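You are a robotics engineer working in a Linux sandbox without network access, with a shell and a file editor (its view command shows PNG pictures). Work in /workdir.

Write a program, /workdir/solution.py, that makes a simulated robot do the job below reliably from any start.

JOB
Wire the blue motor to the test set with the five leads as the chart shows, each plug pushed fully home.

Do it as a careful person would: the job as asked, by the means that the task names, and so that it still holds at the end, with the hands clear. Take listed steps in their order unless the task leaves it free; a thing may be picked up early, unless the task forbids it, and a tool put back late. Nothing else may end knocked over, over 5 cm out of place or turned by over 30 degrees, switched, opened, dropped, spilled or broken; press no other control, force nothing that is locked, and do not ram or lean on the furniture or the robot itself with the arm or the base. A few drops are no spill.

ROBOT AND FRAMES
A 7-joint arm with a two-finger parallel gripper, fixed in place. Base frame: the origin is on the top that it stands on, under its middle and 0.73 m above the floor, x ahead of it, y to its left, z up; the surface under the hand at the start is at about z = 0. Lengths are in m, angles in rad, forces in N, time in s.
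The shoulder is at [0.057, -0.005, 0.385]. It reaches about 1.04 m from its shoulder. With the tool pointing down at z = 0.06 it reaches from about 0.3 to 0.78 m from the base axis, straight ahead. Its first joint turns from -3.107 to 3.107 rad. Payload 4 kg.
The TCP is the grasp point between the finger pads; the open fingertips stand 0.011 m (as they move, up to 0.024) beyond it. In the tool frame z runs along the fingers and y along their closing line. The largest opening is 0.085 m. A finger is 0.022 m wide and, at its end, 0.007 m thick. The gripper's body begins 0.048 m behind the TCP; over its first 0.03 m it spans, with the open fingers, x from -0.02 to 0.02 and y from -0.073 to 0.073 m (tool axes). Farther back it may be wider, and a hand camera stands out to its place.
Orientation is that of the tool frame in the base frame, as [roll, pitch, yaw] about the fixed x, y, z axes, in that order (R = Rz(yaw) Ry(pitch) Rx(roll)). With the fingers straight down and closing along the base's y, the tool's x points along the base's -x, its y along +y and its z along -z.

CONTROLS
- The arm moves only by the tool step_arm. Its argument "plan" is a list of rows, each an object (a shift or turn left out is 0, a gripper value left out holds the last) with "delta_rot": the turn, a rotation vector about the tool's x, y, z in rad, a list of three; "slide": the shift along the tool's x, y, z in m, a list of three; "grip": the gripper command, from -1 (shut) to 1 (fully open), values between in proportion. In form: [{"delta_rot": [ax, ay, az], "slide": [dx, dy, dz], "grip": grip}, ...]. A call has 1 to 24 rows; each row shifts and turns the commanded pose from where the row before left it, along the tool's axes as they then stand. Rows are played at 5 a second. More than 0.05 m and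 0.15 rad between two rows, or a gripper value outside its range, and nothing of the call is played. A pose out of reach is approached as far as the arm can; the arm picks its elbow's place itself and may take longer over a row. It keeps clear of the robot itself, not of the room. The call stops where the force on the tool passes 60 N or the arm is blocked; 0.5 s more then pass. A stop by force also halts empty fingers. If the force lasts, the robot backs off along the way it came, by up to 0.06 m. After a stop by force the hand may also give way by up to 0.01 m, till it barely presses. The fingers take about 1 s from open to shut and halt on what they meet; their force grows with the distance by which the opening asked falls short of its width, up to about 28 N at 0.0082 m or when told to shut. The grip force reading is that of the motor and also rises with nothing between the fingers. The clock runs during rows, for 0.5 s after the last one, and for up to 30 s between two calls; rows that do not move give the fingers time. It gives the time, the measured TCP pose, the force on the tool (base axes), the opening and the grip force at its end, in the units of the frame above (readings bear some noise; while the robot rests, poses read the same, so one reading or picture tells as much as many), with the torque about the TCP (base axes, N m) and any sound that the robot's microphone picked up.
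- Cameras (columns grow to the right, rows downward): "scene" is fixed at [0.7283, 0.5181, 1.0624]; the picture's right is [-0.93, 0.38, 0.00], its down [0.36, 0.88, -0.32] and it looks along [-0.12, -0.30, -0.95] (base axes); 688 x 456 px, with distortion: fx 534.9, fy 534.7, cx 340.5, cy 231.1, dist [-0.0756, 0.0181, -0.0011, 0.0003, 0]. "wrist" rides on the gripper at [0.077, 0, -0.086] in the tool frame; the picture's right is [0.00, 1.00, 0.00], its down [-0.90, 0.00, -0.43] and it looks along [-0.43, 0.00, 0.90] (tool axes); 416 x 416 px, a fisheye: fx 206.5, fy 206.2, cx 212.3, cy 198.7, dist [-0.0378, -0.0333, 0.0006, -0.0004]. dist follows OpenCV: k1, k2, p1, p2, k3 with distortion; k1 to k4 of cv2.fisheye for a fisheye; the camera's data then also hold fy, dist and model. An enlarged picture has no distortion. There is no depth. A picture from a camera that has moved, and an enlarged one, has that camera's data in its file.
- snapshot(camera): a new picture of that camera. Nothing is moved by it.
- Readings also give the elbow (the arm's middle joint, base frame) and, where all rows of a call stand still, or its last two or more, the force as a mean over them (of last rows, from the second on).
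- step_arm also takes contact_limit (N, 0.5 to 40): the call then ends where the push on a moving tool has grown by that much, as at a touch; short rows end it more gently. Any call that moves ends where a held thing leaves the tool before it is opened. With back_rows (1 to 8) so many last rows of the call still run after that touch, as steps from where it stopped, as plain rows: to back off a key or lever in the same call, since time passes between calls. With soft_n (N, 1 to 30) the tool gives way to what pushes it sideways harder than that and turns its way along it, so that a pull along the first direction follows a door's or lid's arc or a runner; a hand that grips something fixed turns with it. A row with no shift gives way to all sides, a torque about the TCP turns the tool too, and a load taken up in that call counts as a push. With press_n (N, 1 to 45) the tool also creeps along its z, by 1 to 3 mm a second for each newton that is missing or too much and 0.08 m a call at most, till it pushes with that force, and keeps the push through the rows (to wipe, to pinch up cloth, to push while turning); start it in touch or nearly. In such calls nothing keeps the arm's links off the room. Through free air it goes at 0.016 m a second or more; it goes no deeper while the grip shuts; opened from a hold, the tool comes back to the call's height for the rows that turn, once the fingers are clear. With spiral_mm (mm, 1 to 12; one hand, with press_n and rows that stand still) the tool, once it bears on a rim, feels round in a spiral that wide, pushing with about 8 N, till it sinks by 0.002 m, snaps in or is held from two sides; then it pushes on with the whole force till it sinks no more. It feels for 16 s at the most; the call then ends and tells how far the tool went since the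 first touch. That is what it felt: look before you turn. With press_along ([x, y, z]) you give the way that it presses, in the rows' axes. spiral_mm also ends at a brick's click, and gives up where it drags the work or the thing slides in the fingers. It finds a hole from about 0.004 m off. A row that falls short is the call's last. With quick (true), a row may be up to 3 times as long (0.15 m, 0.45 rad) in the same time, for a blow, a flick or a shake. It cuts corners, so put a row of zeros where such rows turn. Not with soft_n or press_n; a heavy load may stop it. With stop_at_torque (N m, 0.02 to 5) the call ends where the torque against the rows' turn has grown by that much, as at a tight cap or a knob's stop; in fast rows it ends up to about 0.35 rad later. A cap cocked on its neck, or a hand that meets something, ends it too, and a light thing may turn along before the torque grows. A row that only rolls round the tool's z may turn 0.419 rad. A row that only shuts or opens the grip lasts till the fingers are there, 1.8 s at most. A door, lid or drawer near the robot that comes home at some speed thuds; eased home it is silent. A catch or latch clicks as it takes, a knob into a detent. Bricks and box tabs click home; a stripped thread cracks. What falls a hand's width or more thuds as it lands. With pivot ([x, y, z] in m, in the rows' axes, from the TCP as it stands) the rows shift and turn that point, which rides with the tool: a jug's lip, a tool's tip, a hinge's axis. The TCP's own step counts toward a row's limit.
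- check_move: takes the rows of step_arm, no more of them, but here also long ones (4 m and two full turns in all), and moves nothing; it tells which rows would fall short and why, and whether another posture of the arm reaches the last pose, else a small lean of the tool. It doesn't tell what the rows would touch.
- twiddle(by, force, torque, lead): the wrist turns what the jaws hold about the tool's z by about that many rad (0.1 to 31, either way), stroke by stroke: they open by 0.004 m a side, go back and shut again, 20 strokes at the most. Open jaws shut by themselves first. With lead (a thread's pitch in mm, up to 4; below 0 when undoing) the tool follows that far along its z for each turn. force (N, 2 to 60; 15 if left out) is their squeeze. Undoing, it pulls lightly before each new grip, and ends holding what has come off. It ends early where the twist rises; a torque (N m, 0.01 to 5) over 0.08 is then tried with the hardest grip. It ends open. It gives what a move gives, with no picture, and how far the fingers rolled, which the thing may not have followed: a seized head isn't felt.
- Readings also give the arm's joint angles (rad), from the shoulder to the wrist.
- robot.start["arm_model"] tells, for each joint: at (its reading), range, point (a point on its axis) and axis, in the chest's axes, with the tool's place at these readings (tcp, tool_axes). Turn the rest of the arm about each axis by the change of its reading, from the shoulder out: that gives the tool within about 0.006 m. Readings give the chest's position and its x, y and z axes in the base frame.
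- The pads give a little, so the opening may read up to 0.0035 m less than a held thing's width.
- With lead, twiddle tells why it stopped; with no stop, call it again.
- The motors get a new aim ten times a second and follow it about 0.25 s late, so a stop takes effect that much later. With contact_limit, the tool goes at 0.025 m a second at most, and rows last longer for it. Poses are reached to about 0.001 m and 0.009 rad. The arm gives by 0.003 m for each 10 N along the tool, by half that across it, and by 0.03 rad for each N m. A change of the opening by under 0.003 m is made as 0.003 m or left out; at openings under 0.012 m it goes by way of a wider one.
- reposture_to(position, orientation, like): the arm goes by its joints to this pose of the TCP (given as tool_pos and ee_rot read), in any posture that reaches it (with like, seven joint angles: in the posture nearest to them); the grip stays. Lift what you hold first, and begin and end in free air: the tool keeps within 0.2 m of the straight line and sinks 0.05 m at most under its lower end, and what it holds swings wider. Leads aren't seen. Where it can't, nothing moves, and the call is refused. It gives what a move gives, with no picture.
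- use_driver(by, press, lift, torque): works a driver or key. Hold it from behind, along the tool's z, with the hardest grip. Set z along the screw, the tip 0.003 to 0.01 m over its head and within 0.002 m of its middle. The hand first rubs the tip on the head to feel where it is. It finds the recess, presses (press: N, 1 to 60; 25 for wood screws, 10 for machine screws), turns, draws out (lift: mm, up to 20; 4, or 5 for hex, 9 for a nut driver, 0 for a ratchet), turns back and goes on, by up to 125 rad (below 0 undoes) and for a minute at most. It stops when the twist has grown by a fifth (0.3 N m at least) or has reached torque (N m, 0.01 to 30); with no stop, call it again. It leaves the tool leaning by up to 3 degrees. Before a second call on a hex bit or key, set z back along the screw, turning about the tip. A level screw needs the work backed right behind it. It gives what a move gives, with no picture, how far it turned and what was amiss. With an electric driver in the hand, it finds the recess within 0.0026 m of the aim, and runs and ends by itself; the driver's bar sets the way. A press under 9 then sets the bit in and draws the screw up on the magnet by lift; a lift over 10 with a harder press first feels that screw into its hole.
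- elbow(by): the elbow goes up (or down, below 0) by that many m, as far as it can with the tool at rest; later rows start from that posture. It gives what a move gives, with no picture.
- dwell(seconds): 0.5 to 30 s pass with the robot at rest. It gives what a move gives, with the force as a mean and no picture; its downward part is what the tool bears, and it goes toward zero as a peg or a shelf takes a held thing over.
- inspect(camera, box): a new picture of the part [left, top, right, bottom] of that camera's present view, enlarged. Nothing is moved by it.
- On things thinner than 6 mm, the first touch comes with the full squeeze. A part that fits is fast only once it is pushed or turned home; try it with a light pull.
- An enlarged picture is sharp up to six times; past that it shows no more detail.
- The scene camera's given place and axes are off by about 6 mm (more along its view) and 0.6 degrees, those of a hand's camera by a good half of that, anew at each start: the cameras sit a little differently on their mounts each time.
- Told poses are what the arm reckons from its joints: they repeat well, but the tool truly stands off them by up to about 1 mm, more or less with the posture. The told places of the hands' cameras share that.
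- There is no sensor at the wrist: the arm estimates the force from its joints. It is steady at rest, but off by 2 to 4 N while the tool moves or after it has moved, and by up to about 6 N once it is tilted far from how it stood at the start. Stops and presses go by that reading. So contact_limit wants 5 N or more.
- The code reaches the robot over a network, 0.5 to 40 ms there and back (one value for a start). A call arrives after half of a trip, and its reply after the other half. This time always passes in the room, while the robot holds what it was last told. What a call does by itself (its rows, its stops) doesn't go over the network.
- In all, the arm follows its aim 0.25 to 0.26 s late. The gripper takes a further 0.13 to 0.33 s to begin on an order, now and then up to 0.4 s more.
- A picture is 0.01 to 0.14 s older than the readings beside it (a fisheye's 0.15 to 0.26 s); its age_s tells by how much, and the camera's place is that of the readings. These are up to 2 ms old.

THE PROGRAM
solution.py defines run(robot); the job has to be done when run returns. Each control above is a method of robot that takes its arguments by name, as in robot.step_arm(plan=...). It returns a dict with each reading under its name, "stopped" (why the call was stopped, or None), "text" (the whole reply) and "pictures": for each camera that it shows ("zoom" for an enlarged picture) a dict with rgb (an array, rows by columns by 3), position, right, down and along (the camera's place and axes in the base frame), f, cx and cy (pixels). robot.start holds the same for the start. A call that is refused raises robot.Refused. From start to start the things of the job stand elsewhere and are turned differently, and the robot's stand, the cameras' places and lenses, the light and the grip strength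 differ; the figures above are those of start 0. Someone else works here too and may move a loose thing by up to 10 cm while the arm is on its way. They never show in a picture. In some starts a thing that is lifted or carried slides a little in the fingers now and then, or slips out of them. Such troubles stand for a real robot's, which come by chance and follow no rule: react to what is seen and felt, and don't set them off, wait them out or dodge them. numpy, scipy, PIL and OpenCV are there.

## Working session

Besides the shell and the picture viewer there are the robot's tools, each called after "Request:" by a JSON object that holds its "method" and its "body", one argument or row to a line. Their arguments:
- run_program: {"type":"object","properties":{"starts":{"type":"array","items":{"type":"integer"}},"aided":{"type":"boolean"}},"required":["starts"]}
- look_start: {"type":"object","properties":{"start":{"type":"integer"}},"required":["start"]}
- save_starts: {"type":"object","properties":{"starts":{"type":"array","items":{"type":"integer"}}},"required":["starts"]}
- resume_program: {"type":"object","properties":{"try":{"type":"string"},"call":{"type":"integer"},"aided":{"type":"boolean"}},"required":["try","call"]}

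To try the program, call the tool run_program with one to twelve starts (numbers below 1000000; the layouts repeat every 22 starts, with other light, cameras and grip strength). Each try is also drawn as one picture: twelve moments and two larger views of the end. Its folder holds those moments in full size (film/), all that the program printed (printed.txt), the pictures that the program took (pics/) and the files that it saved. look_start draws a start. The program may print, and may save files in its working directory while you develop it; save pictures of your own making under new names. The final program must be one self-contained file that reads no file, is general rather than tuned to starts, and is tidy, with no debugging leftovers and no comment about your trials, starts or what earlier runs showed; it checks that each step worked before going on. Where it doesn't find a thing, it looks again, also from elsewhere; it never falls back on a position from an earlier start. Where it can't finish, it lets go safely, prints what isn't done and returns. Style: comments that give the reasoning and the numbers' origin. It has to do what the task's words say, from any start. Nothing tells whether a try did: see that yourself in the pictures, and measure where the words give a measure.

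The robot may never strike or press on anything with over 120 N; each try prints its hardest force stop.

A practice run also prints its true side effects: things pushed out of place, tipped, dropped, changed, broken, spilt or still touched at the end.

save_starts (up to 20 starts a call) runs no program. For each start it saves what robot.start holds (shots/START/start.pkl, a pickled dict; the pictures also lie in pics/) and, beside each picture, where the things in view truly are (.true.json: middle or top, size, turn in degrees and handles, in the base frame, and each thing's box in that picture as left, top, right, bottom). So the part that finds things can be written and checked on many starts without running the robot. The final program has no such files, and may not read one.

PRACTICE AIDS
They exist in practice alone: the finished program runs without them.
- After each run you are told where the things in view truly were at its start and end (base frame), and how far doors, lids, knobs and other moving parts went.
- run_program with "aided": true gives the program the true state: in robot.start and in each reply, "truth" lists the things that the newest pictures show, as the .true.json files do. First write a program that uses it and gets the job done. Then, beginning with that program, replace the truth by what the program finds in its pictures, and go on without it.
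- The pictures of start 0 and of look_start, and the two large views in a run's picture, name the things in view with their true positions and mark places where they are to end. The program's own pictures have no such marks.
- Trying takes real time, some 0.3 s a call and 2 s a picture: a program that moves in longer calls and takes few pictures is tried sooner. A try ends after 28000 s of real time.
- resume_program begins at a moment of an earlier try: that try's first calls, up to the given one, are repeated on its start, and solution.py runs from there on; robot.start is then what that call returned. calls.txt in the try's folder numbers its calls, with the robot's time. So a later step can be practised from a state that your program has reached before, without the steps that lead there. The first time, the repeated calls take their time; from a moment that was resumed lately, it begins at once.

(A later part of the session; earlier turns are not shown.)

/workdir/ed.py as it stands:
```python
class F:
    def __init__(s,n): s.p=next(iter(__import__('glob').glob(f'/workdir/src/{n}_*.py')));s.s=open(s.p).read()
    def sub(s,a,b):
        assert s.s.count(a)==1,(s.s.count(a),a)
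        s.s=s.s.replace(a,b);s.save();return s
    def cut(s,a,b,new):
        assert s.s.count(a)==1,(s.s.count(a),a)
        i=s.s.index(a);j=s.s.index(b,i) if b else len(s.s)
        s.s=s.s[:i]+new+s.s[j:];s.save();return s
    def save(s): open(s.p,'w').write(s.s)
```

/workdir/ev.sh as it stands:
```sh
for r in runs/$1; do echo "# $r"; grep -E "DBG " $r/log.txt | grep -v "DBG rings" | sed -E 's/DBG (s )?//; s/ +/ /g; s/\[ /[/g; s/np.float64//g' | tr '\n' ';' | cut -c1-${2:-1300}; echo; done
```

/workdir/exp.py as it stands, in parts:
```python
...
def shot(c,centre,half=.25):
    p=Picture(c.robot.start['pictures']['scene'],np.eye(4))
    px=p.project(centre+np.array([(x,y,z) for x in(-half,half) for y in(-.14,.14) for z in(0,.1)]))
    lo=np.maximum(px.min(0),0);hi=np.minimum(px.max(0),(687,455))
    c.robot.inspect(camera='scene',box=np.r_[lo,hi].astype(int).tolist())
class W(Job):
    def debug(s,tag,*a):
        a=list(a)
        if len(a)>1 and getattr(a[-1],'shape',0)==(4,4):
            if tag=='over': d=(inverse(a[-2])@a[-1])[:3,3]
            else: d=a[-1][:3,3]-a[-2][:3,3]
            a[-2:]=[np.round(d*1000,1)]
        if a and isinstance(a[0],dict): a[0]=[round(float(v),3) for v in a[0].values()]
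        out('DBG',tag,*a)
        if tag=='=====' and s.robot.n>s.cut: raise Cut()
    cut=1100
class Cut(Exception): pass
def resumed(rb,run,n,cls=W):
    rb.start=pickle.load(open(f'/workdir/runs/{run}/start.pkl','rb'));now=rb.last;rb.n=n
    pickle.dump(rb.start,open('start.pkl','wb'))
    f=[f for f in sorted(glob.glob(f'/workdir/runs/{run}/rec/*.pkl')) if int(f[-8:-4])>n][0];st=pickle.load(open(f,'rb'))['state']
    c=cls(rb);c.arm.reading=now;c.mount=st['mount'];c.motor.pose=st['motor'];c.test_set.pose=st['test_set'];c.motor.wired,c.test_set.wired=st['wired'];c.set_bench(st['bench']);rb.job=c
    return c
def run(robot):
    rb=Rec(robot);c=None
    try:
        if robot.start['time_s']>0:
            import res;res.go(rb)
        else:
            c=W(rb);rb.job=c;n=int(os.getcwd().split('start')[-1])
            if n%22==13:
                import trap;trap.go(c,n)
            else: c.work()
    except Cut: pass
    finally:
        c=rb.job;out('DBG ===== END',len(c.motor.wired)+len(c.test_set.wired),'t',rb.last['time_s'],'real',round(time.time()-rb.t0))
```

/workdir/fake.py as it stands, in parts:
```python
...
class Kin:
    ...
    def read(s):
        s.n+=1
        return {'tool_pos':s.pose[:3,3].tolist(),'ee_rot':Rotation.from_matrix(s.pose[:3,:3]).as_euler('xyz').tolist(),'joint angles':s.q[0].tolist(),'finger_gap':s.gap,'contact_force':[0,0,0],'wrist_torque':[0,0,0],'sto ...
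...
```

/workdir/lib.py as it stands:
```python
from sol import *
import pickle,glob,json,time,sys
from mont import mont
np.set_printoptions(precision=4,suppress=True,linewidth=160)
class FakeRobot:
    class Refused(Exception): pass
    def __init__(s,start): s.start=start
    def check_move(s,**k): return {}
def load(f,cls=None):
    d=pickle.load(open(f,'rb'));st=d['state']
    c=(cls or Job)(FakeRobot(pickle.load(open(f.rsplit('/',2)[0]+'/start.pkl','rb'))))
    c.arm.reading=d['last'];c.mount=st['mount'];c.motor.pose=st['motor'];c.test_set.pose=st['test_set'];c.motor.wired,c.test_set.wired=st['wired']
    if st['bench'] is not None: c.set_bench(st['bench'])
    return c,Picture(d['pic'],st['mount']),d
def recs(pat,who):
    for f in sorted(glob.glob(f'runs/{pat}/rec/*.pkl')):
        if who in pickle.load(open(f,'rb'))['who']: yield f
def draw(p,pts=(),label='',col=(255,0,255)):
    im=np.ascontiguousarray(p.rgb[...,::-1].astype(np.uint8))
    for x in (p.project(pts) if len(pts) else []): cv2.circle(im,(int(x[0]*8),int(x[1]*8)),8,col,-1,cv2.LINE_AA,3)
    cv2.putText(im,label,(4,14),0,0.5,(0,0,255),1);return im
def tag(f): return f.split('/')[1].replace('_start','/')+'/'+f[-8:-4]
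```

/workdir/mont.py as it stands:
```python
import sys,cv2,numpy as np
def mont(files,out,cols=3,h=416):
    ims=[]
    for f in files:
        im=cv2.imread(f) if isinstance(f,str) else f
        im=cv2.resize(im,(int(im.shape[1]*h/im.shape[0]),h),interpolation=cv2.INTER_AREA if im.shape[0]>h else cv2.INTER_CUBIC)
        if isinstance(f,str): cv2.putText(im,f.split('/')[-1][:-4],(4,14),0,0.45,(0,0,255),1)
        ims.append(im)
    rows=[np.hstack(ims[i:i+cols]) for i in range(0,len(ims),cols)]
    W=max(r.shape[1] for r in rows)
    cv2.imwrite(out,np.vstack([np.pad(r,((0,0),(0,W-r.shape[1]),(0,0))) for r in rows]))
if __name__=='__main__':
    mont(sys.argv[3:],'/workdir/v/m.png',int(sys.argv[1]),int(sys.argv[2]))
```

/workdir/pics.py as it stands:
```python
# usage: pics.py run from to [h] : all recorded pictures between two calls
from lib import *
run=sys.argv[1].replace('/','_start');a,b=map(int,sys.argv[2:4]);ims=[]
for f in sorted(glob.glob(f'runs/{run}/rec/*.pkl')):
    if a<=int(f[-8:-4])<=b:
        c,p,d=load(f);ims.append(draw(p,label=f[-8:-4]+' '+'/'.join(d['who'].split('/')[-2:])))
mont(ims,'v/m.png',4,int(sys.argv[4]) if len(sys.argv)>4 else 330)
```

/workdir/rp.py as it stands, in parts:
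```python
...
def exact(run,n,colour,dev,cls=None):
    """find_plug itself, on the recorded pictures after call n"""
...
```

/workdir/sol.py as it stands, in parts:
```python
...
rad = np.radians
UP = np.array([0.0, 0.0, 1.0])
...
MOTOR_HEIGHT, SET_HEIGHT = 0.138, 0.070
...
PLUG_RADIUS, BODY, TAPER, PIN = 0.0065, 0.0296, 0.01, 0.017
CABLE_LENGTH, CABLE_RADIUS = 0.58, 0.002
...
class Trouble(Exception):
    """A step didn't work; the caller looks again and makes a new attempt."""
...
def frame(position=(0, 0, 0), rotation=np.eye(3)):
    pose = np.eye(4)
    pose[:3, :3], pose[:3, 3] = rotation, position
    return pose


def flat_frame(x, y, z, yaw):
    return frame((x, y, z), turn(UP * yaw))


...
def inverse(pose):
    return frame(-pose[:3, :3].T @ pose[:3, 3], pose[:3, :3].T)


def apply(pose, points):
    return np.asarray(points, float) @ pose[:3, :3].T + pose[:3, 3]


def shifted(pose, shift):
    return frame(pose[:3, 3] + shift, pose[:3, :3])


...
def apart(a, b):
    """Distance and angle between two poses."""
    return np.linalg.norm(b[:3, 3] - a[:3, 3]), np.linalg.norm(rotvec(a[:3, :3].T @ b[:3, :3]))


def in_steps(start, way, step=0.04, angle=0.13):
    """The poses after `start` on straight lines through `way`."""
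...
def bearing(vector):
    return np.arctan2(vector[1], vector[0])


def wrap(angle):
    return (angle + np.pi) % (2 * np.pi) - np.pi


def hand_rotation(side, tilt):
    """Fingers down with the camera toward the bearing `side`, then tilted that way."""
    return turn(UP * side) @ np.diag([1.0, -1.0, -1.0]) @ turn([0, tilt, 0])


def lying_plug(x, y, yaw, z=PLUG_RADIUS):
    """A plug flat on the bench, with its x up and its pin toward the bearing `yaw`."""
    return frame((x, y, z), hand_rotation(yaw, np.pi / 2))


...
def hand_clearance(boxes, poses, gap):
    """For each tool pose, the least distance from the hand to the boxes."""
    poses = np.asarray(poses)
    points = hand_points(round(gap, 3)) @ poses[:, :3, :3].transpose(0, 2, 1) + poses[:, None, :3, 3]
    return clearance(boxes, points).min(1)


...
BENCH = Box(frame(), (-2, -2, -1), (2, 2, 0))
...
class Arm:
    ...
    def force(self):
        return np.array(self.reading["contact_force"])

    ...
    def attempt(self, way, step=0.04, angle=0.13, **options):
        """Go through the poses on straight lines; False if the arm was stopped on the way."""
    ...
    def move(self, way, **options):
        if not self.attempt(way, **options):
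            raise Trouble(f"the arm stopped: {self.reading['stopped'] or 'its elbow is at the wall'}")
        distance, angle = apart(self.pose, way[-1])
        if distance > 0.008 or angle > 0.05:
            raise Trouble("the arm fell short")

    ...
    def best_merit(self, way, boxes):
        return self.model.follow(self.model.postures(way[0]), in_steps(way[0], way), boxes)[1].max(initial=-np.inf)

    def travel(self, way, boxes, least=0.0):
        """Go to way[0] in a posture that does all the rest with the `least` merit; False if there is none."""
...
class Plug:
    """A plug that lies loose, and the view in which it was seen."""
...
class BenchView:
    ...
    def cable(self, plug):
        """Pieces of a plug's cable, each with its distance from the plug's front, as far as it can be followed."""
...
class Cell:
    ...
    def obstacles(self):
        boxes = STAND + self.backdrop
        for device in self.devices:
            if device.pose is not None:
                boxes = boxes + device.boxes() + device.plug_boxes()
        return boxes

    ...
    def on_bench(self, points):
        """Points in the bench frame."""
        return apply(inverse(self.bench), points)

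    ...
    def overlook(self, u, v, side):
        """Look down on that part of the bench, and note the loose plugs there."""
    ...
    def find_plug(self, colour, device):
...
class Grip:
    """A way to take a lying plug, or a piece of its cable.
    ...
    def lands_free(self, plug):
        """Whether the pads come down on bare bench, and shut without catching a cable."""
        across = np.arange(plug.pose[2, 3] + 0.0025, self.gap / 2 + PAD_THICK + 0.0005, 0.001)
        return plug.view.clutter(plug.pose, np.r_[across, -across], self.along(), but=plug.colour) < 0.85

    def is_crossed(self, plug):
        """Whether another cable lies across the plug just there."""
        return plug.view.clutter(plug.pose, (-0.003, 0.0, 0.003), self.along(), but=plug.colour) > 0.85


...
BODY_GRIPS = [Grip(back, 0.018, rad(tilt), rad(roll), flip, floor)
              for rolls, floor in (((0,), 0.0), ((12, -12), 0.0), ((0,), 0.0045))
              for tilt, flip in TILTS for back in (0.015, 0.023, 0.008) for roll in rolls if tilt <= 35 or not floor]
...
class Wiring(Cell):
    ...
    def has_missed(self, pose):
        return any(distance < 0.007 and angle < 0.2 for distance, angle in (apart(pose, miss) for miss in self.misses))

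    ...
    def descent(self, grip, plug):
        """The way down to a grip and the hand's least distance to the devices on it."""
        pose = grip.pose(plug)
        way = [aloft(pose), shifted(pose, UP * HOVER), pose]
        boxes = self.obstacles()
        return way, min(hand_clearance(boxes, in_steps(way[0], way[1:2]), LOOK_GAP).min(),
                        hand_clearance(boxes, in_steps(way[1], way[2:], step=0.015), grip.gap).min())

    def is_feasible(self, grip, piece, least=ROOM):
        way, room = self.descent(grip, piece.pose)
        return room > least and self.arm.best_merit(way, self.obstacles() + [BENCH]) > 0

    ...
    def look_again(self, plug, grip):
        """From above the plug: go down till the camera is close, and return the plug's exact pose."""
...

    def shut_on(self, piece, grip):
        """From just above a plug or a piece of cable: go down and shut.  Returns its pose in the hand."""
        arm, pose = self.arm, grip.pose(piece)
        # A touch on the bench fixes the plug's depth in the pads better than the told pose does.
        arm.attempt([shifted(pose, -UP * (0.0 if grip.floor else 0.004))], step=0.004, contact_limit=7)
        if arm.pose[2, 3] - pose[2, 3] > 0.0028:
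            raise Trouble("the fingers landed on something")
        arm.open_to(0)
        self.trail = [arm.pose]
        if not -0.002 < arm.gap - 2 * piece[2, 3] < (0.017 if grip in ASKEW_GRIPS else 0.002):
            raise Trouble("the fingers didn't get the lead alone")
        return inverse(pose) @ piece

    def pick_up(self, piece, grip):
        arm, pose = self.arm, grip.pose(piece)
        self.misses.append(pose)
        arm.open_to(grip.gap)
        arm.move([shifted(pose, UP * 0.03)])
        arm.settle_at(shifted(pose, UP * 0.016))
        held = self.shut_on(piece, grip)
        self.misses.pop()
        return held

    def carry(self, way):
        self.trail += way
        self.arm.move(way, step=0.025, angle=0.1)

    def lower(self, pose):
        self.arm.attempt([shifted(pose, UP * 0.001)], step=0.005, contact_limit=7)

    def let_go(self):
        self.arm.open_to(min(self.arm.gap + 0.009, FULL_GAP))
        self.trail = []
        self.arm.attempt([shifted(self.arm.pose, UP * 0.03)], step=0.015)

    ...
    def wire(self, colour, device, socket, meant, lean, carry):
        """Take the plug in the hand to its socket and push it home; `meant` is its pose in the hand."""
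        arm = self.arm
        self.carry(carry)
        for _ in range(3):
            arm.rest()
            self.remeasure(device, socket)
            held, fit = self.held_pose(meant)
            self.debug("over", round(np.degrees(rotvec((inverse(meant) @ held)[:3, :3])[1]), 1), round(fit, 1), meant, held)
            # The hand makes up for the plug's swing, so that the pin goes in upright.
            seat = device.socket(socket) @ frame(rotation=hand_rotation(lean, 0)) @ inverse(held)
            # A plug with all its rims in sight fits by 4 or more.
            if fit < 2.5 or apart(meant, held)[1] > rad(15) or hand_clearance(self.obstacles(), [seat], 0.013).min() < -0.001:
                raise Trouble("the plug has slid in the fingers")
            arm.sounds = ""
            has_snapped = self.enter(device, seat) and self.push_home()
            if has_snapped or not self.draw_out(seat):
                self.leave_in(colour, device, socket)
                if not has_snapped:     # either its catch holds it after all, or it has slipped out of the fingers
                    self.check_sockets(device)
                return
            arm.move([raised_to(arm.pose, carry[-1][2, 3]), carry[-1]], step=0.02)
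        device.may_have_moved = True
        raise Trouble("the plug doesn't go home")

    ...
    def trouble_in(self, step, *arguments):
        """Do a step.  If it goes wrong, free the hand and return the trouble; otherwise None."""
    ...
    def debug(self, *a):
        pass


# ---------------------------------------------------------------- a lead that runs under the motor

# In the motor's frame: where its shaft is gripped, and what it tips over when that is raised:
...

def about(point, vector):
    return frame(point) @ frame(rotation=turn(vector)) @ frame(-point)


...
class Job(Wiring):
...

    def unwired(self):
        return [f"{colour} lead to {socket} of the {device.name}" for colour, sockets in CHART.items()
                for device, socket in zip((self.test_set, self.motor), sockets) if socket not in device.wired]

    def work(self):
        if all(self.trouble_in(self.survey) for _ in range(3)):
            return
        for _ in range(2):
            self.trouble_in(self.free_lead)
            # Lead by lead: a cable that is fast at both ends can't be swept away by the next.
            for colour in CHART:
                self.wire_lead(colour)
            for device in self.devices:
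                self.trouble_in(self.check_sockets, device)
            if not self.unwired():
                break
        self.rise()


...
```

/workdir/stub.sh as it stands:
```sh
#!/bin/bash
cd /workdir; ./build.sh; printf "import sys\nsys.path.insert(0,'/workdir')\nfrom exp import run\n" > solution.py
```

```bash
cd /workdir && ./ev.sh '043_*' | tr ';' '\n' | cut -c1-100 | grep -vE "peel|^grip|^land|^gap|^force" | awk 'NF' | head -70; python pics.py 043/79 128 200 300
```

```text
# runs/043_start13
123 up [-155 138 269] 0.301 [5 0 -9] 2.9 
124 16 [-163 142 287] 0.321 [6 -2 -12] 2.9 
125 22 [-170 145 303] 0.338 [9 -3 -17] 2.9 
127 27 [-170 144 306] 0.341 [13 -4 -26] 2.9 
129 31 [-171 144 309] 0.344 [14 -5 -28] 2.9 
131 34 [-175 146 319] 0.355 [15 -5 -29] 2.9 
133 37 [-181 150 336] 0.373 [13 -5 -29] 2.9 
135 40 [-192 156 359] 0.4 [11 -4 -26] 2.9 
137 42 [-204 163 390] 0.434 [10 -4 -26] 2.9 
139 44 [-213 168 414] 0.459 [13 -4 -35] 2.9 
141 44 [-221 172 432] 0.48 [11 -3 -28] 2.9 
143 44 [-222 173 436] 0.483 [18 -5 -42] 2.9 
145 44 [-221 172 437] 0.483 [18 -4 -42] 2.9 
147 44 [-222 172 436] 0.484 [18 -5 -43] 2.9 
149 44 [-221 173 436] 0.484 [17 -4 -43] 2.9 
151 44 [-221 173 436] 0.484 [17 -4 -43] 2.9 
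153 44 [-221 173 437] 0.484 [16 -4 -43] 2.9 
===== END 0 t 238.0 real 341
# runs/043_start57
123 up [-133 182 263] 0.3 [3 -2 -9] 2.7 
124 16 [-138 188 278] 0.318 [3 -5 -11] 2.7 
125 22 [-144 193 295] 0.336 [6 -5 -16] 2.7 
127 27 [-145 194 301] 0.342 [10 -9 -25] 2.7 
129 31 [-146 195 301] 0.343 [12 -9 -28] 2.7 
131 34 [-148 196 305] 0.347 [11 -10 -29] 2.7 
133 37 [-152 200 318] 0.361 [12 -9 -28] 2.7 
135 40 [-160 209 338] 0.385 [11 -9 -29] 2.7 
137 42 [-169 220 366] 0.416 [9 -8 -28] 2.7 
139 44 [-176 228 378] 0.431 [13 -11 -33] 2.7 
141 44 [-179 233 368] 0.426 [4 -2 -9] 2.7 the arm was blocked (hand
===== END 0 t 248.0 real 339
# runs/043_start79
123 up [-137 101 281] 0.299 [10 -2 -16] 2.4 
124 16 [-148 105 310] 0.33 [5 -4 -15] 2.4 
125 22 [-153 104 322] 0.343 [9 -4 -25] 2.4 
127 27 [-154 103 324] 0.345 [12 -3 -29] 2.4 
129 31 [-155 104 332] 0.353 [13 -4 -29] 2.4 
131 34 [-161 106 347] 0.369 [13 -4 -28] 2.4 
133 37 [-168 108 369] 0.392 [13 -3 -28] 2.4 
135 40 [-178 110 398] 0.423 [12 -2 -29] 2.4 
137 42 [-191 113 435] 0.462 [11 -3 -24] 2.4 
139 44 [-205 116 472] 0.502 [12 -1 -32] 2.4 
141 44 [-207 117 480] 0.51 [17 0 -44] 2.4 
143 44 [-207 116 481] 0.511 [17 -1 -45] 2.4 
145 44 [-207 117 482] 0.512 [16 -2 -45] 2.4 
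147 44 [-209 117 486] 0.516 [19 -3 -45] 2.4 
149 44 [-209 117 486] 0.517 [19 -3 -44] 2.4 
151 44 [-210 117 489] 0.52 [17 -1 -43] 2.4 
153 44 [-210 118 489] 0.52 [17 0 -45] 2.4 
===== END 0 t 236.7 real 360
```

View /workdir/v/m.png

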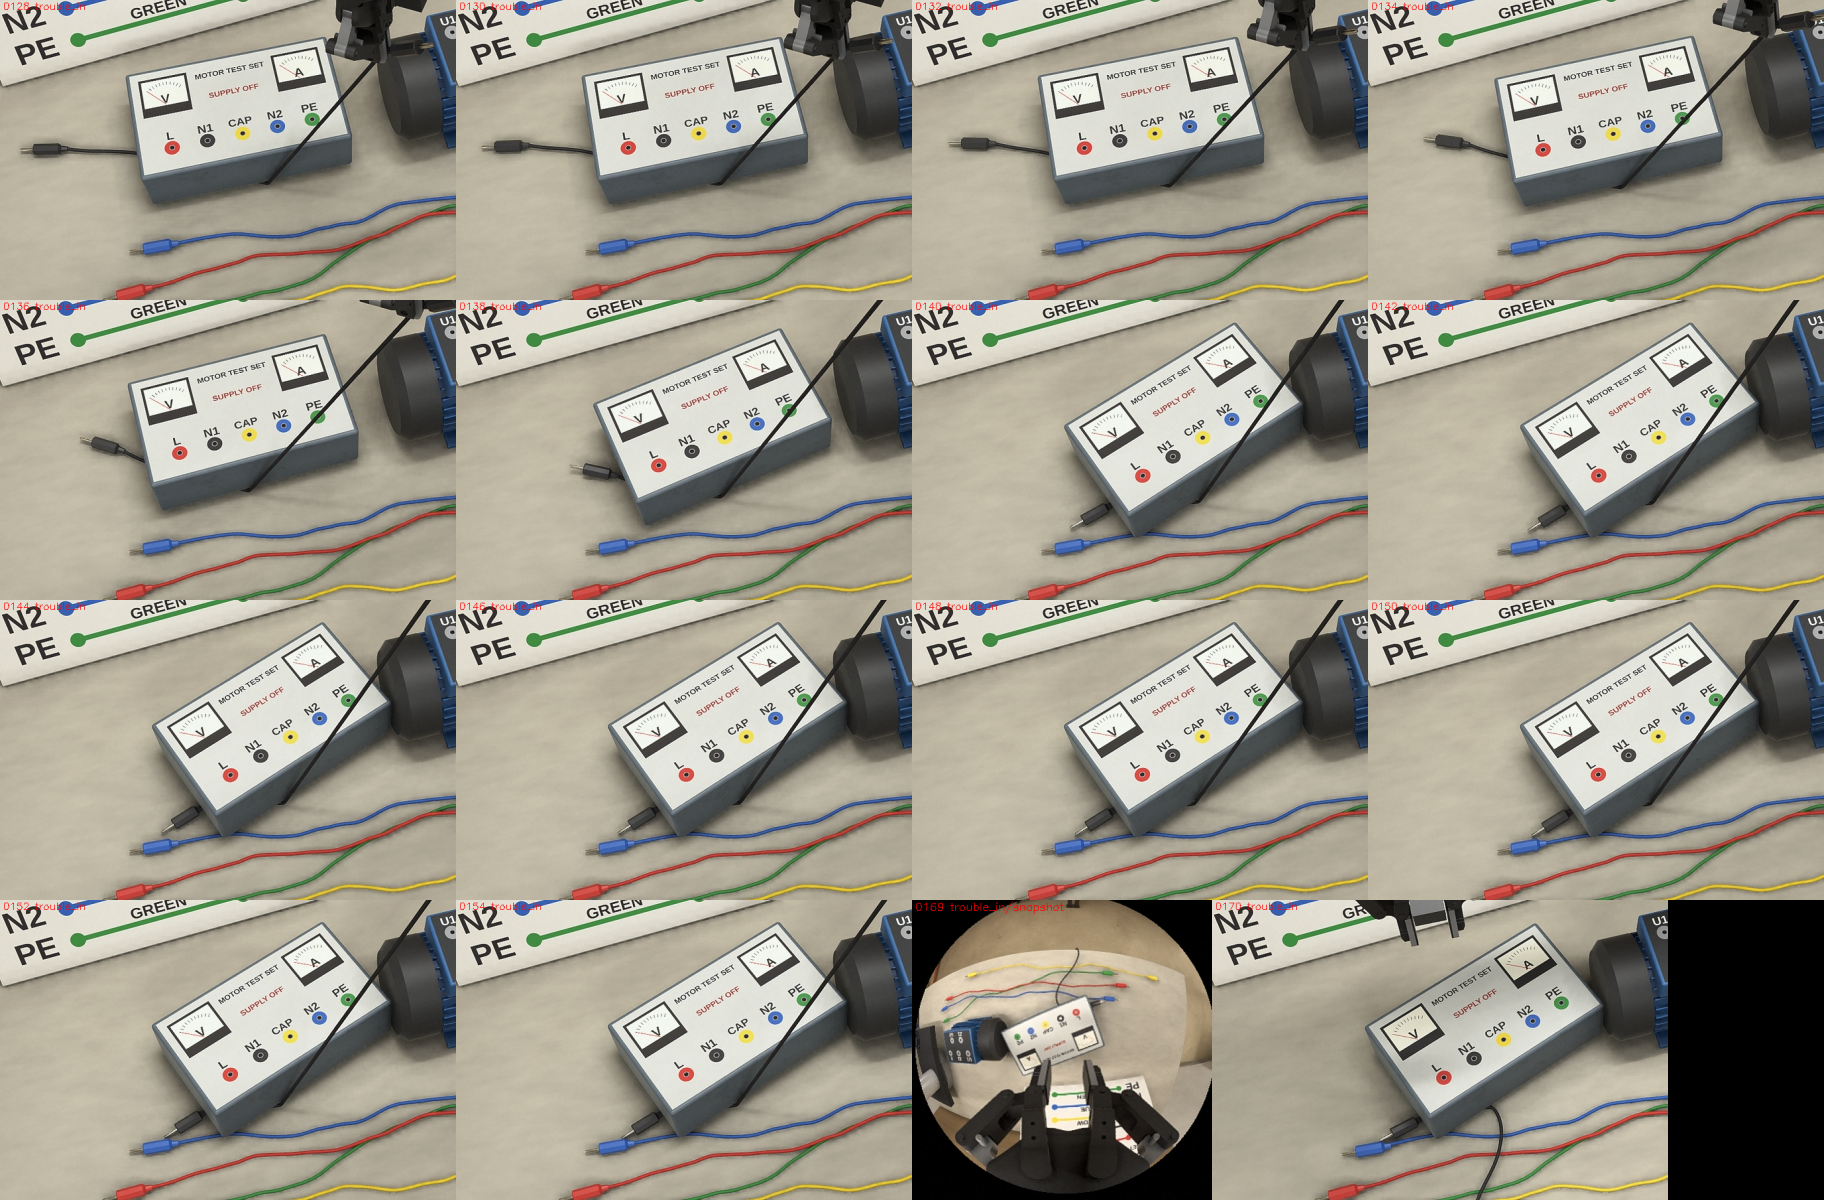

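```bash
cd /workdir && sed -n 48,135p src/a_base.py | grep -E "^def |^class |\"\"\"" | cut -c1-150; sed -n '/^class Device/,/^def /p' src/*.py | head -70; sed -n '/def cable/,/^    def \|^def /p' src/c_plugs.py; grep -n "def lying_plug" -A6 src/*.py; grep -n "def calibrate" -A28 src/b_see.py
```

```text
class Trouble(Exception):
    """A step didn't work; the caller looks again and makes a new attempt."""
class OutOfReach(Trouble):
    """A plug is hidden or hemmed in, so the same attempt would only fail again."""
def turn(vector):
def rotvec(matrix):
def frame(position=(0, 0, 0), rotation=np.eye(3)):
def flat_frame(x, y, z, yaw):
def nudge(change):
    """The small motion given by three shifts and a rotation vector."""
def inverse(pose):
def apply(pose, points):
def shifted(pose, shift):
def raised_to(pose, z):
def blend(a, b, part):
def apart(a, b):
    """Distance and angle between two poses."""
def in_steps(start, way, step=0.04, angle=0.13):
    """The poses after `start` on straight lines through `way`."""
def bearing(vector):
def wrap(angle):
def hand_rotation(side, tilt):
    """Fingers down with the camera toward the bearing `side`, then tilted that way."""
def lying_plug(x, y, yaw, z=PLUG_RADIUS):
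    """A plug flat on the bench, with its x up and its pin toward the bearing `yaw`."""
class Device:
    """The motor or the test set: its pose, its sockets and which of them are wired."""

    def __init__(self, name, height, sockets, solids):
        self.name, self.height, self.sockets, self.solids = name, height, sockets, solids
        self.pose = None
        self.wired = {}
        self.may_have_moved = False

    def socket(self, name):
        return self.pose @ frame((*self.sockets[name], 0))

    def free_sockets(self):
        return [name for name in self.sockets if name not in self.wired]

    def boxes(self):
        return [Box(self.pose, low, high) for low, high in self.solids]

    def plug_boxes(self):
        """Seated plugs with their tapers; the cables above them give way."""
        return [Box(self.socket(name), (-half, -half, 0), (half, half, top))
                for name in self.wired for half, top in ((PLUG_RADIUS, BODY), (0.004, BODY + TAPER + 0.004))]


def new_motor():
    def cable(self, plug):
        """Pieces of a plug's cable, each with its distance from the plug's front, as far as it can be followed."""
        point, heading = apply(plug.pose, (0, 0, -BODY - TAPER)) * (1, 1, 0) + UP * CABLE_RADIUS, plug.yaw + np.pi
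        bends, step = rad(np.arange(-42, 43, 6)), 0.008
        for back in np.arange(BODY + TAPER + step, 0.3, step):
            ways = np.c_[np.cos(heading + bends), np.sin(heading + bends), np.zeros(len(bends))]
            # Looking 0.02 m ahead bridges the places where other cables cross it.
            paint = self.picture.sample(point + ways[:, None] * np.linspace(0.003, 0.02, 10)[:, None], self.paint[plug.colour])
            best = (paint.mean(1) - 0.15 * np.abs(bends)).argmax()
            point, heading = point + step * ways[best], heading + bends[best]
            if paint[best].mean() < 0.2 or not self.sees(point):
                return
            yield back, Plug(plug.colour, lying_plug(*point[:2], heading + np.pi, CABLE_RADIUS), paint[best].min(), self)

    def paint_at(self, points, but=None):
src/a_base.py:132:def lying_plug(x, y, yaw, z=PLUG_RADIUS):
src/a_base.py-133-    """A plug flat on the bench, with its x up and its pin toward the bearing `yaw`."""
src/a_base.py-134-    return frame((x, y, z), hand_rotation(yaw, np.pi / 2))
src/a_base.py-135-
src/a_base.py-136-
src/a_base.py-137-# ---------------------------------------------------------------- what the hand can hit
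src/a_base.py-138-
194:def calibrate(sightings):
195-    """The camera's mount and the devices' poses that explain all (picture, device, rings)."""
196-    devices = list(dict.fromkeys(device for _, device, _ in sightings))
197-    # Scales of the unknowns: the mount is told to about 0.0035 m and 0.006 rad; a device
198-    # stands on the bench, or with one side on a cable; told tool poses are good to 0.0005 m.
199-    mount_scale = np.r_[[0.0035] * 3, [0.006] * 3]
200-    device_scale = np.array([0.02, 0.02, 0.002, 0.005, 0.01, 0.1])
201-    view_scale = np.r_[[0.0004] * 3, [0.001] * 3]
202-
203-    def unpack(x):
204-        x = x.reshape(-1, 6)
205-        poses = {device: flat_frame(*device.pose[:2, 3], device.height, bearing(device.pose[:3, 0]))
206-                 @ nudge(row * device_scale) for device, row in zip(devices, x[1:])}
207-        return nudge(x[0] * mount_scale), poses, x[1 + len(devices):]
208-
209-    def misfit(x):
210-        mount, poses, views = unpack(x)
211-        return np.concatenate([
212-            ring_misfit(picture.told @ mount @ nudge(view * view_scale), poses[device], device.sockets, rings) / 0.0003
213-            for (picture, device, rings), view in zip(sightings, views)] + [x])
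214-
215-    return unpack(least_squares(misfit, np.zeros(6 * (1 + len(devices) + len(sightings)))).x)[:2]
```

```bash
cd /workdir && cp -r src src_ctx13 && python - <<'E'
from ed import F
f=F('f')
f.sub('''# ---------------------------------------------------------------- a lead that runs under the motor
''','''# ---------------------------------------------------------------- a lead that runs under a device
''')
f.sub('''

def about(point, vector):''','''
# Out of a grip on its body a plug slips at 29 N.  With the pads on the cable behind it, it is a stopper.
STOPPER_GRIPS = [Grip(BODY + TAPER + 0.006, 0.015, rad(tilt), flip=True) for tilt in (48, 40)]


def about(point, vector):''')
f.sub('''    def unwired(self):''','''    def footing(self):
        """The frame on the bench under the middle of the test set."""
        return flat_frame(*self.test_set.pose[:2, 3], 0.0, bearing(self.test_set.pose[:3, 0]))

    def is_propped(self):
        """Whether the test set stands on a cable.  That raises its middle by 0.003 m, and it is measured to 0.001 m."""
        return self.test_set.pose[2, 3] > SET_HEIGHT + 0.0019

    def prop(self):
        """The colour of the lead whose cable is last seen nearest to the test set's long axis."""
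        def distance(plug):
            pieces = [plug] + [piece for _, piece in self.overview.cable(plug)]
            u, v, _ = apply(inverse(self.footing()), [piece.pose[:3, 3] for piece in pieces]).T
            return np.hypot(np.maximum(np.abs(u) - 0.12, 0), v).min()

        plugs = self.overlook(0.16, self.on_bench(self.test_set.pose[:3, 3])[1], -np.pi / 2)
        if not plugs:
            raise Trouble("no lead is to be seen beside the test set")
        self.debug("prop", {plug.colour: distance(plug).round(3) for plug in plugs}, 0)
        return min(plugs, key=distance).colour

    def arcs(self, plug):
        """Ways to swing a plug to the front, about the place where its cable goes under the test set.

        Each is the grip, the tool's poses, and the way in which the cable runs out at each.
        """
        base = self.footing()
        u, v, _ = apply(inverse(base), plug.middle)
        root = apply(base, (0.12 * np.sign(u), np.clip(v, 0.0, 0.05), 0))
        radius, first = np.linalg.norm(plug.middle - root), bearing(plug.middle - root)
        parts = np.linspace(0, 1, 6)
        swings = parts * wrap(bearing(base[:3, 1]) - first)
        outs = np.c_[np.cos(first + swings), np.sin(first + swings), 0 * swings]
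        # It passes over other plugs; a short end gains the length that comes out from under the corner.
        points = root + outs * (radius + parts[:, None] * max(0.0, 0.155 - radius)) + UP * (plug.middle[2] + 0.012)
        for grip in BODY_GRIPS:
            if ((grip.floor or grip.lands_free(plug)) and not grip.is_crossed(plug)
                    and not self.has_missed(grip.pose(plug.pose)) and self.is_feasible(grip, plug, 0.002)):
                for share in (1.0, 0.6, 0.3):
                    way = [shifted(about(plug.middle, UP * share * swing) @ grip.pose(plug.pose), point - plug.middle)
                           for swing, point in zip(swings, points)]
                    if hand_clearance(self.obstacles(), in_steps(way[0], way, step=0.015), 0.013).min() > 0.002:
                        yield grip, way, outs

    def peel(self, plug):
        """Work a cable round under the test set's corner, till it comes out at the front."""
        arm = self.arm
        for grip, way, outs in self.arcs(plug):
            if arm.travel(self.descent(grip, plug.pose)[0] + way, self.obstacles() + [BENCH]):
                break
        else:
            raise Trouble(f"the {plug.colour} plug can't be swung to the front")
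        self.debug("peel", vars(grip), np.degrees(apart(way[0], way[-1])[1]).round())
        held = self.pick_up(self.look_again(plug, grip), grip)
        self.carry(way[:1])
        for before, pose, out in zip(way, way[1:], outs[1:]):
            # Drawn sideways the cable gives bit by bit, under less than the 16 N that turn the test set.
            pose = shifted(pose, (arm.pose[:3, 3] - before[:3, 3]) * (1, 1, 0))
            arm.attempt([pose], step=0.008, press_n=11, press_along=(arm.pose[:3, :3].T @ out).tolist())
            self.trail.append(shifted(arm.pose, -0.008 * out))
            self.debug("peeled", (apply(inverse(self.footing()), (arm.pose @ held)[:3, 3]) * 1000).round().astype(int), arm.force.round().astype(int), arm.gap)
        # The plug is laid down as far round as it is well on the bench.
        while len(self.trail) > 2 and self.on_bench(self.trail[-1][:3, 3])[1] > -0.08:
            arm.attempt([self.trail.pop()], step=0.02)
        arm.attempt(self.trail[-1:], step=0.02)
        self.lower(shifted(arm.pose, -UP * 0.012))
        self.let_go()

    def slings(self, plug):
        """Ways to draw a lead out from under the front of the test set: the grip, the way up and the way down.

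        The test set weighs 60 N and would slide along with a level pull.  A steep one raises its
        front off the cable.  It leans toward the robot, as the outstretched arm lifts only 30 N.
        """
        base = self.footing()
        root = apply(base, (-0.04, 0.07, 0))
        for grip, toward, slope in itertools.product(STOPPER_GRIPS, bearing(base[:3, 0]) + rad([140, 160, 120]), rad([68, 63])):
            start = grip.pose(plug.pose)
            held = inverse(start) @ plug.pose
            # The tool stands 28 degrees off the pull, so that the plug bears on the pads' edge.
            rotation = hand_rotation(toward, np.pi / 2 + slope - rad(14))
            pull = hand_rotation(toward, np.pi / 2 + slope)[:, 2]
            up = [frame(root + length * pull + rotation @ (0, 0, grip.back), rotation) @ inverse(held) for length in (0.27, CABLE_LENGTH)]
            up = [shifted(start, UP * 0.03), *up]
            for span in (0.5, 0.44):
                spot = lying_plug(*apply(self.bench, (-span, -0.11, 0))[:2], bearing(-self.bench[:3, 0]))
                down = [shifted(grip.pose(spot), UP * 0.1 - spot[:3, 2] * 0.06), shifted(grip.pose(spot), UP * 0.015), grip.pose(spot)]
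                if hand_clearance(self.obstacles(), in_steps(up[0], up + down), 0.013).min() > 0.005:
                    yield grip, up, down

    def sling(self, plug):
        arm = self.arm
        for grip, up, down in self.slings(plug):
            if self.is_feasible(grip, plug) and arm.travel(self.descent(grip, plug.pose)[0] + up + down, self.obstacles() + [BENCH], 0.1):
                break
        else:
            raise Trouble(f"the {plug.colour} lead can't be drawn out")
        self.debug("sling", vars(grip), up[-1][:3, 3].round(2), down[-1][:3, 3].round(2))
        self.pick_up(self.look_again(plug, grip), grip, 2 * CABLE_RADIUS)
        self.carry(up[:2])
        # The cable slides at 32 N; more means that the other plug has jammed.
        for pose in in_steps(up[1], up[2:], step=0.05):
            self.trail.append(pose)
            is_free = arm.attempt([pose], step=0.005, contact_limit=40)
            self.debug("slung", arm.pose[2, 3].round(3), arm.force.round().astype(int), arm.gap, arm.reading["stopped"] or "")
            self.debug("shot")
            if not is_free or np.linalg.norm(arm.force) > 40:
                raise Trouble(f"the {plug.colour} lead is caught under the test set")
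        self.trail = down[::-1]
        arm.move(down[:-1], step=0.02, angle=0.08)
        self.lower(down[-1])
        self.let_go()

    def unprop(self):
        """Get the lead on which the test set stands out from under it."""
        colour = self.prop()
        for device in (self.test_set, self.motor):
            self.peel(self.find_plug(colour, device))
            self.debug("shot")
        self.sling(self.find_plug(colour, self.motor))

    def unwired(self):''')
f.sub('''        for _ in range(2):
            self.trouble_in(self.free_lead)''','''        for _ in range(3):
            if self.is_propped():
                self.trouble_in(self.unprop)
                self.trouble_in(self.survey)
                self.debug("=====", "height", self.test_set.pose[:3, 3].round(4))
        for _ in range(2):
            self.trouble_in(self.free_lead)''')
e=F('e')
e.sub('''    def shut_on(self, piece, grip):
        """From just above a plug or a piece of cable: go down and shut.  Returns its pose in the hand."""''','''    def shut_on(self, piece, grip, width=None):
        """From just above a plug or a piece of cable: go down and shut.  Returns its pose in the hand."""''')
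e.sub("arm.gap - 2 * piece[2, 3] <","arm.gap - (width or 2 * piece[2, 3]) <")
e.sub("    def pick_up(self, piece, grip):","    def pick_up(self, piece, grip, width=None):")
e.sub("held = self.shut_on(piece, grip)\n","held = self.shut_on(piece, grip, width)\n")
s=open('exp.py').read()
s=s.replace("""            if n%22==13:
                import trap;trap.go(c,n)
            else: c.work()""","""            c.work()""")
s=s.replace("        a=list(a)\n","        a=list(a)\n        if tag=='shot': return shot(s,s.test_set.pose[:3,3]*(1,1,0)+s.bench[:3,1]*.07)\n        if tag=='prop': return out('DBG prop',a[0])\n")
s=s.replace("cut=1100","cut=150")
open('exp.py','w').write(s)
E
./stub.sh; cat > t5.py <<'E'
from rp import *
import sol
c,plug=exact('040_start57',80,'black',0,sol.Job)
B=c.obstacles()+[BENCH];print(c.is_propped())
def peel(plug):
    for grip,way,outs in itertools.islice(c.arcs(plug),6):
        print(np.round(list(vars(grip).values()),3),np.degrees(apart(way[0],way[-1])[1]).round(),round(c.arm.best_merit(c.descent(grip,plug.pose)[0]+way,B),2),way[-1][:3,3].round(2))
peel(plug)
p=Plug('black',lying_plug(.867,.1135,rad(-6)),1,c.overview);Grip.lands_free=lambda s,p:True;Grip.is_crossed=lambda s,p:False
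peel(p)
p=Plug('black',lying_plug(.29,.345,rad(145)),1,c.overview)
for grip,up,down in itertools.islice(c.slings(p),12):
    w=c.descent(grip,p.pose)[0];print(grip.tilt,[round(c.arm.best_merit(x,B),2) for x in(w+up,w+up+down)],up[-1][:3,3].round(2),down[-1][:3,3].round(2))
E
python t5.py
```

```text
True
[0.015 0.018 0.611 0.209 1.    0.   ] 77.0 -inf [0.5  0.44 0.04]
[0.015 0.018 0.611 0.209 1.    0.   ] 46.0 -inf [0.5  0.44 0.04]
[0.015 0.018 0.611 0.209 1.    0.   ] 23.0 0.95 [0.49 0.44 0.04]
[0.008 0.018 0.611 0.    1.    0.004] 77.0 -inf [0.5  0.45 0.04]
[0.008 0.018 0.611 0.    1.    0.004] 46.0 0.45 [0.49 0.45 0.04]
[0.008 0.018 0.611 0.    1.    0.004] 23.0 0.45 [0.49 0.44 0.04]
[0.015 0.018 0.349 0.    0.    0.   ] 99.0 0.56 [0.73 0.29 0.04]
[0.015 0.018 0.349 0.    0.    0.   ] 60.0 0.58 [0.73 0.29 0.04]
[0.015 0.018 0.349 0.    0.    0.   ] 30.0 0.58 [0.73 0.29 0.04]
[0.023 0.018 0.349 0.    0.    0.   ] 99.0 0.69 [0.73 0.28 0.04]
[0.023 0.018 0.349 0.    0.    0.   ] 60.0 0.75 [0.73 0.28 0.04]
[0.023 0.018 0.349 0.    0.    0.   ] 30.0 0.75 [0.72 0.29 0.04]
0.8377580409572782 [np.float64(0.28), np.float64(0.25)] [0.41 0.34 0.56] [0.16 0.31 0.02]
0.8377580409572782 [np.float64(0.28), np.float64(0.25)] [0.41 0.34 0.56] [0.22 0.31 0.02]
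0.8377580409572782 [np.float64(0.53), np.float64(0.49)] [0.38 0.38 0.54] [0.16 0.31 0.02]
0.8377580409572782 [np.float64(0.53), np.float64(0.49)] [0.38 0.38 0.54] [0.22 0.31 0.02]
0.8377580409572782 [np.float64(0.45), np.float64(0.4)] [0.38 0.28 0.56] [0.16 0.31 0.02]
0.8377580409572782 [np.float64(0.45), np.float64(0.4)] [0.38 0.28 0.56] [0.22 0.31 0.02]
0.8377580409572782 [np.float64(0.73), np.float64(0.68)] [0.33 0.3  0.54] [0.16 0.31 0.02]
0.8377580409572782 [np.float64(0.73), np.float64(0.65)] [0.33 0.3  0.54] [0.22 0.31 0.02]
0.8377580409572782 [np.float64(-inf), np.float64(-inf)] [0.47 0.39 0.56] [0.16 0.31 0.02]
0.8377580409572782 [np.float64(-inf), np.float64(-inf)] [0.47 0.39 0.56] [0.22 0.31 0.02]
0.8377580409572782 [np.float64(-inf), np.float64(-inf)] [0.45 0.43 0.54] [0.16 0.31 0.02]
0.8377580409572782 [np.float64(-inf), np.float64(-inf)] [0.45 0.43 0.54] [0.22 0.31 0.02]
```

Request:
{"method": "run_program", "body": {
  "starts": [13,57,79],
  "aided": true
}}

```text
start 13: the program ran to its end; ended at 387 s after 289 calls; force stops 0; side effects: none; picture: runs/044_start13/film.png
truly, at the start (base frame, m): red test lead middle [0.47, 0.303, 0.003]; red plug middle [0.779, 0.307, 0.006], turned -80.0 degrees; red plug middle [0.16, 0.306, 0.006], turned 84.0 degrees; black test lead middle [0.55, 0.184, 0.002]; black plug middle [0.852, 0.115, 0.006], turned -104.0 degrees; black plug middle [0.248, 0.25, 0.011], turned -62.0 degrees; yellow test lead middle [0.593, 0.362, 0.002]; yellow plug middle [0.902, 0.351, 0.006], turned 61.0 degrees; yellow plug middle [0.283, 0.372, 0.006], turned 49.0 degrees; blue test lead middle [0.428, 0.27, 0.003]; blue plug middle [0.733, 0.26, 0.006], turned 102.0 degrees; blue plug middle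 [0.127, 0.27, 0.006], turned 94.0 degrees; green test lead middle [0.435, 0.295, 0.002]; green plug middle [0.738, 0.341, 0.006], turned 64.0 degrees; green plug middle [0.137, 0.221, 0.006], turned 69.0 degrees; blue motor middle [0.326, 0.154, 0.069], turned -179.0 degrees
truly, at the end (base frame, m): red test lead middle [0.469, 0.305, 0.003]; red plug middle [0.778, 0.307, 0.006], turned 92.0 degrees; red plug middle [0.16, 0.306, 0.006], turned -75.0 degrees; black test lead middle [0.555, 0.224, 0.007]; black plug middle [0.742, 0.265, 0.02], turned 88.0 degrees; black plug middle [0.276, 0.312, 0.01], turned 84.0 degrees; yellow test lead middle [0.593, 0.362, 0.002]; yellow plug middle [0.902, 0.351, 0.006], turned 61.0 degrees; yellow plug middle [0.283, 0.372, 0.006], turned 49.0 degrees; blue test lead middle [0.428, 0.271, 0.003]; blue plug middle [0.734, 0.258, 0.006], turned 100.0 degrees; blue plug middle [0.124, 0.271, 0.006], turned 67.0 degrees; green test lead middle [0.434, 0.295, 0.002]; green plug middle [0.738, 0.341, 0.006], turned 56.0 degrees; green plug middle [0.136, 0.22, 0.006], turned 89.0 degrees; blue motor middle [0.326, 0.154, 0.069], turned -179.0 degrees

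start 57: the program ran to its end; ended at 367 s after 279 calls; force stops 0; side effects: none; picture: runs/044_start57/film.png
truly, at the start (base frame, m): red test lead middle [0.47, 0.303, 0.003]; red plug middle [0.779, 0.307, 0.006], turned -80.0 degrees; red plug middle [0.16, 0.306, 0.006], turned 84.0 degrees; black test lead middle [0.55, 0.184, 0.002]; black plug middle [0.248, 0.25, 0.011], turned -62.0 degrees; yellow test lead middle [0.593, 0.362, 0.002]; yellow plug middle [0.902, 0.351, 0.006], turned 61.0 degrees; yellow plug middle [0.283, 0.372, 0.006], turned 49.0 degrees; blue test lead middle [0.428, 0.27, 0.003]; blue plug middle [0.733, 0.26, 0.006], turned 102.0 degrees; blue plug middle [0.127, 0.27, 0.006], turned 94.0 degrees; green test lead middle [0.435, 0.295, 0.002]; green plug middle [0.738, 0.341, 0.006], turned 64.0 degrees; green plug middle [0.137, 0.221, 0.006], turned 69.0 degrees; blue motor middle [0.326, 0.154, 0.069], turned -179.0 degrees; motor test set middle [0.613, 0.139, 0.038], turned 179.0 degrees
truly, at the end (base frame, m): red test lead middle [0.47, 0.305, 0.003]; red plug middle [0.779, 0.307, 0.006], turned -81.0 degrees; red plug middle [0.162, 0.306, 0.006], turned 93.0 degrees; black test lead middle [0.555, 0.214, 0.005]; black plug middle [0.741, 0.263, 0.02], turned 89.0 degrees; black plug middle [0.28, 0.31, 0.007], turned -171.0 degrees; yellow test lead middle [0.593, 0.362, 0.002]; yellow plug middle [0.902, 0.351, 0.006], turned 61.0 degrees; yellow plug middle [0.283, 0.372, 0.006], turned 48.0 degrees; blue test lead middle [0.428, 0.272, 0.003]; blue plug middle [0.733, 0.26, 0.006], turned 107.0 degrees; blue plug middle [0.127, 0.271, 0.006], turned 99.0 degrees; green test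 lead middle [0.434, 0.295, 0.002]; green plug middle [0.738, 0.341, 0.006], turned 66.0 degrees; green plug middle [0.137, 0.221, 0.006], turned 92.0 degrees; blue motor middle [0.326, 0.154, 0.069], turned -179.0 degrees

start 79: the program ran to its end; ended at 328 s after 267 calls; force stops 0; side effects: none; picture: runs/044_start79/film.png
truly, at the start (base frame, m): red test lead middle [0.47, 0.303, 0.003]; red plug middle [0.779, 0.307, 0.006], turned -80.0 degrees; red plug middle [0.16, 0.306, 0.006], turned 84.0 degrees; black test lead middle [0.55, 0.184, 0.002]; black plug middle [0.852, 0.115, 0.006], turned -104.0 degrees; black plug middle [0.248, 0.25, 0.011], turned -62.0 degrees; yellow test lead middle [0.593, 0.362, 0.002]; yellow plug middle [0.902, 0.351, 0.006], turned 61.0 degrees; yellow plug middle [0.283, 0.372, 0.006], turned 49.0 degrees; blue test lead middle [0.428, 0.27, 0.003]; blue plug middle [0.733, 0.26, 0.006], turned 102.0 degrees; blue plug middle [0.127, 0.27, 0.006], turned 94.0 degrees; green test lead middle [0.435, 0.295, 0.002]; green plug middle [0.738, 0.341, 0.006], turned 64.0 degrees; green plug middle [0.137, 0.221, 0.006], turned 69.0 degrees; blue motor middle [0.326, 0.154, 0.069], turned -179.0 degrees
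truly, at the end (base frame, m): red test lead middle [0.47, 0.303, 0.003]; red plug middle [0.779, 0.307, 0.006], turned -82.0 degrees; red plug middle [0.16, 0.306, 0.006], turned 82.0 degrees; black test lead middle [0.553, 0.213, 0.005]; black plug middle [0.734, 0.263, 0.02], turned 65.0 degrees; black plug middle [0.276, 0.311, 0.011], turned 89.0 degrees; yellow test lead middle [0.593, 0.362, 0.002]; yellow plug middle [0.902, 0.351, 0.006], turned 61.0 degrees; yellow plug middle [0.283, 0.372, 0.006], turned 48.0 degrees; blue test lead middle [0.427, 0.27, 0.003]; blue plug middle [0.733, 0.26, 0.006], turned 95.0 degrees; blue plug middle [0.123, 0.27, 0.006], turned -72.0 degrees; green test lead middle [0.434, 0.295, 0.002]; green plug middle [0.738, 0.341, 0.006], turned 63.0 degrees; green plug middle [0.136, 0.221, 0.006], turned 87.0 degrees; blue motor middle [0.326, 0.154, 0.069], turned -179.0 degrees
```

```bash
cd /workdir && ./ev.sh '044_*' | tr ';' '\n' | cut -c1-140 | awk 'NF' | head -80; cat > shots.py <<'E'
from lib import *
ims=[]
for run in sys.argv[1:]:
    run=run.replace('/','_start')
    for f in sorted(glob.glob(f'runs/{run}/rec/*.pkl')):
        d=pickle.load(open(f,'rb'))
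        if d['pic']['rgb'].shape[1]>600: ims.append(draw(load(f)[1],label=run[-2:]+' '+f[-8:-4]))
mont(ims,'v/m.png',5,260)
E
python shots.py 044/13 044/57 044/79
```

```text
# runs/044_start13
prop {'blue': (0.121), 'black': (0.003), 'red': (0.159), 'green': (0.204), 'yellow': (0.247)}
peel [0.015, 0.018, 0.349, 0.0, 0.0, 0.0] 99.0
peeled [255 26 11] [-12 -1 -3] 0.0128
peeled [241 67 11] [-10 -4 -2] 0.0128
peeled [214 105 18] [-9 -7 -3] 0.0128
peeled [175 132 24] [-6 -10 -4] 0.0128
peeled [126 144 21] [1 -12 -3] 0.0128
peel [0.008, 0.018, 0.611, 0.0, 1.0, 0.004] 46.0
peeled [-357 175 19] [9 -3 0] 0.0131
peeled [-318 231 18] [7 -5 -2] 0.0131
peeled [-269 278 18] [4 -5 -1] 0.0131
peeled [-210 316 18] [1 -4 -3] 0.0131
peeled [-142 339 19] [1 -4 -2] 0.0131
sling [0.046, 0.015, 0.838, 0.0, 1.0, 0.0] [0.41 0.35 0.56] [0.15 0.31 0.02]
TROUBLE the arm fell short
===== height [0.6125 0.1402 0.0725]
===== END 0 t 386.6 real 303
# runs/044_start57
prop {'green': (0.204), 'blue': (0.123), 'red': (0.178), 'black': (0.002), 'yellow': (0.278)}
peel [0.015, 0.018, 0.349, 0.0, 0.0, 0.0] 99.0
peeled [254 23 11] [-9 -2 -1] 0.0127
peeled [239 66 13] [-7 -6 -1] 0.0127
peeled [213 103 21] [-7 -9 -3] 0.0127
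peeled [173 129 22] [-3 -11 -2] 0.0127
peeled [122 141 20] [1 -11 -1] 0.0127
peel [0.015, 0.018, 0.611, 0.209, 1.0, 0.0] 23.0
peeled [-357 174 19] [8 -8 -1] 0.0135
peeled [-319 228 18] [6 -7 -3] 0.0135
peeled [-270 272 17] [5 -6 -1] 0.0135
peeled [-211 306 19] [1 -6 -2] 0.0135
peeled [-145 325 18] [0 -6 -2] 0.0135
sling [0.046, 0.015, 0.838, 0.0, 1.0, 0.0] [0.41 0.34 0.56] [0.16 0.31 0.02]
TROUBLE the arm stopped: stopped in row 5: the held thing left the tool
 the commanded pose is now the measured one
===== height [0.6125 0.1398 0.072 ]
===== END 0 t 366.6 real 268
# runs/044_start79
prop {'black': (0.004), 'blue': (0.121), 'green': (0.2), 'red': (0.156), 'yellow': (0.223)}
peel [0.015, 0.018, 0.349, 0.0, 0.0, 0.0] 99.0
peeled [252 23 13] [-11 -4 -1] 0.0128
peeled [239 65 17] [-9 -7 -3] 0.0128
peeled [211 102 20] [-5 -9 -3] 0.0128
peeled [169 130 20] [-3 -10 -3] 0.0128
peeled [119 139 20] [0 -12 -1] 0.0128
peel [0.015, 0.018, 0.611, 0.209, 1.0, 0.0] 23.0
peeled [-356 174 18] [9 -5 -2] 0.0128
peeled [-316 227 18] [7 -5 -2] 0.0128
peeled [-266 269 19] [6 -7 -1] 0.0128
peeled [-208 303 19] [1 -7 0] 0.0128
peeled [-142 323 19] [0 -3 -1] 0.0128
sling [0.046, 0.015, 0.838, 0.0, 1.0, 0.0] [0.42 0.35 0.56] [0.17 0.31 0.02]
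TROUBLE the fingers landed on something
===== height [0.6128 0.14 0.0728]
===== END 0 t 327.5 real 248
```

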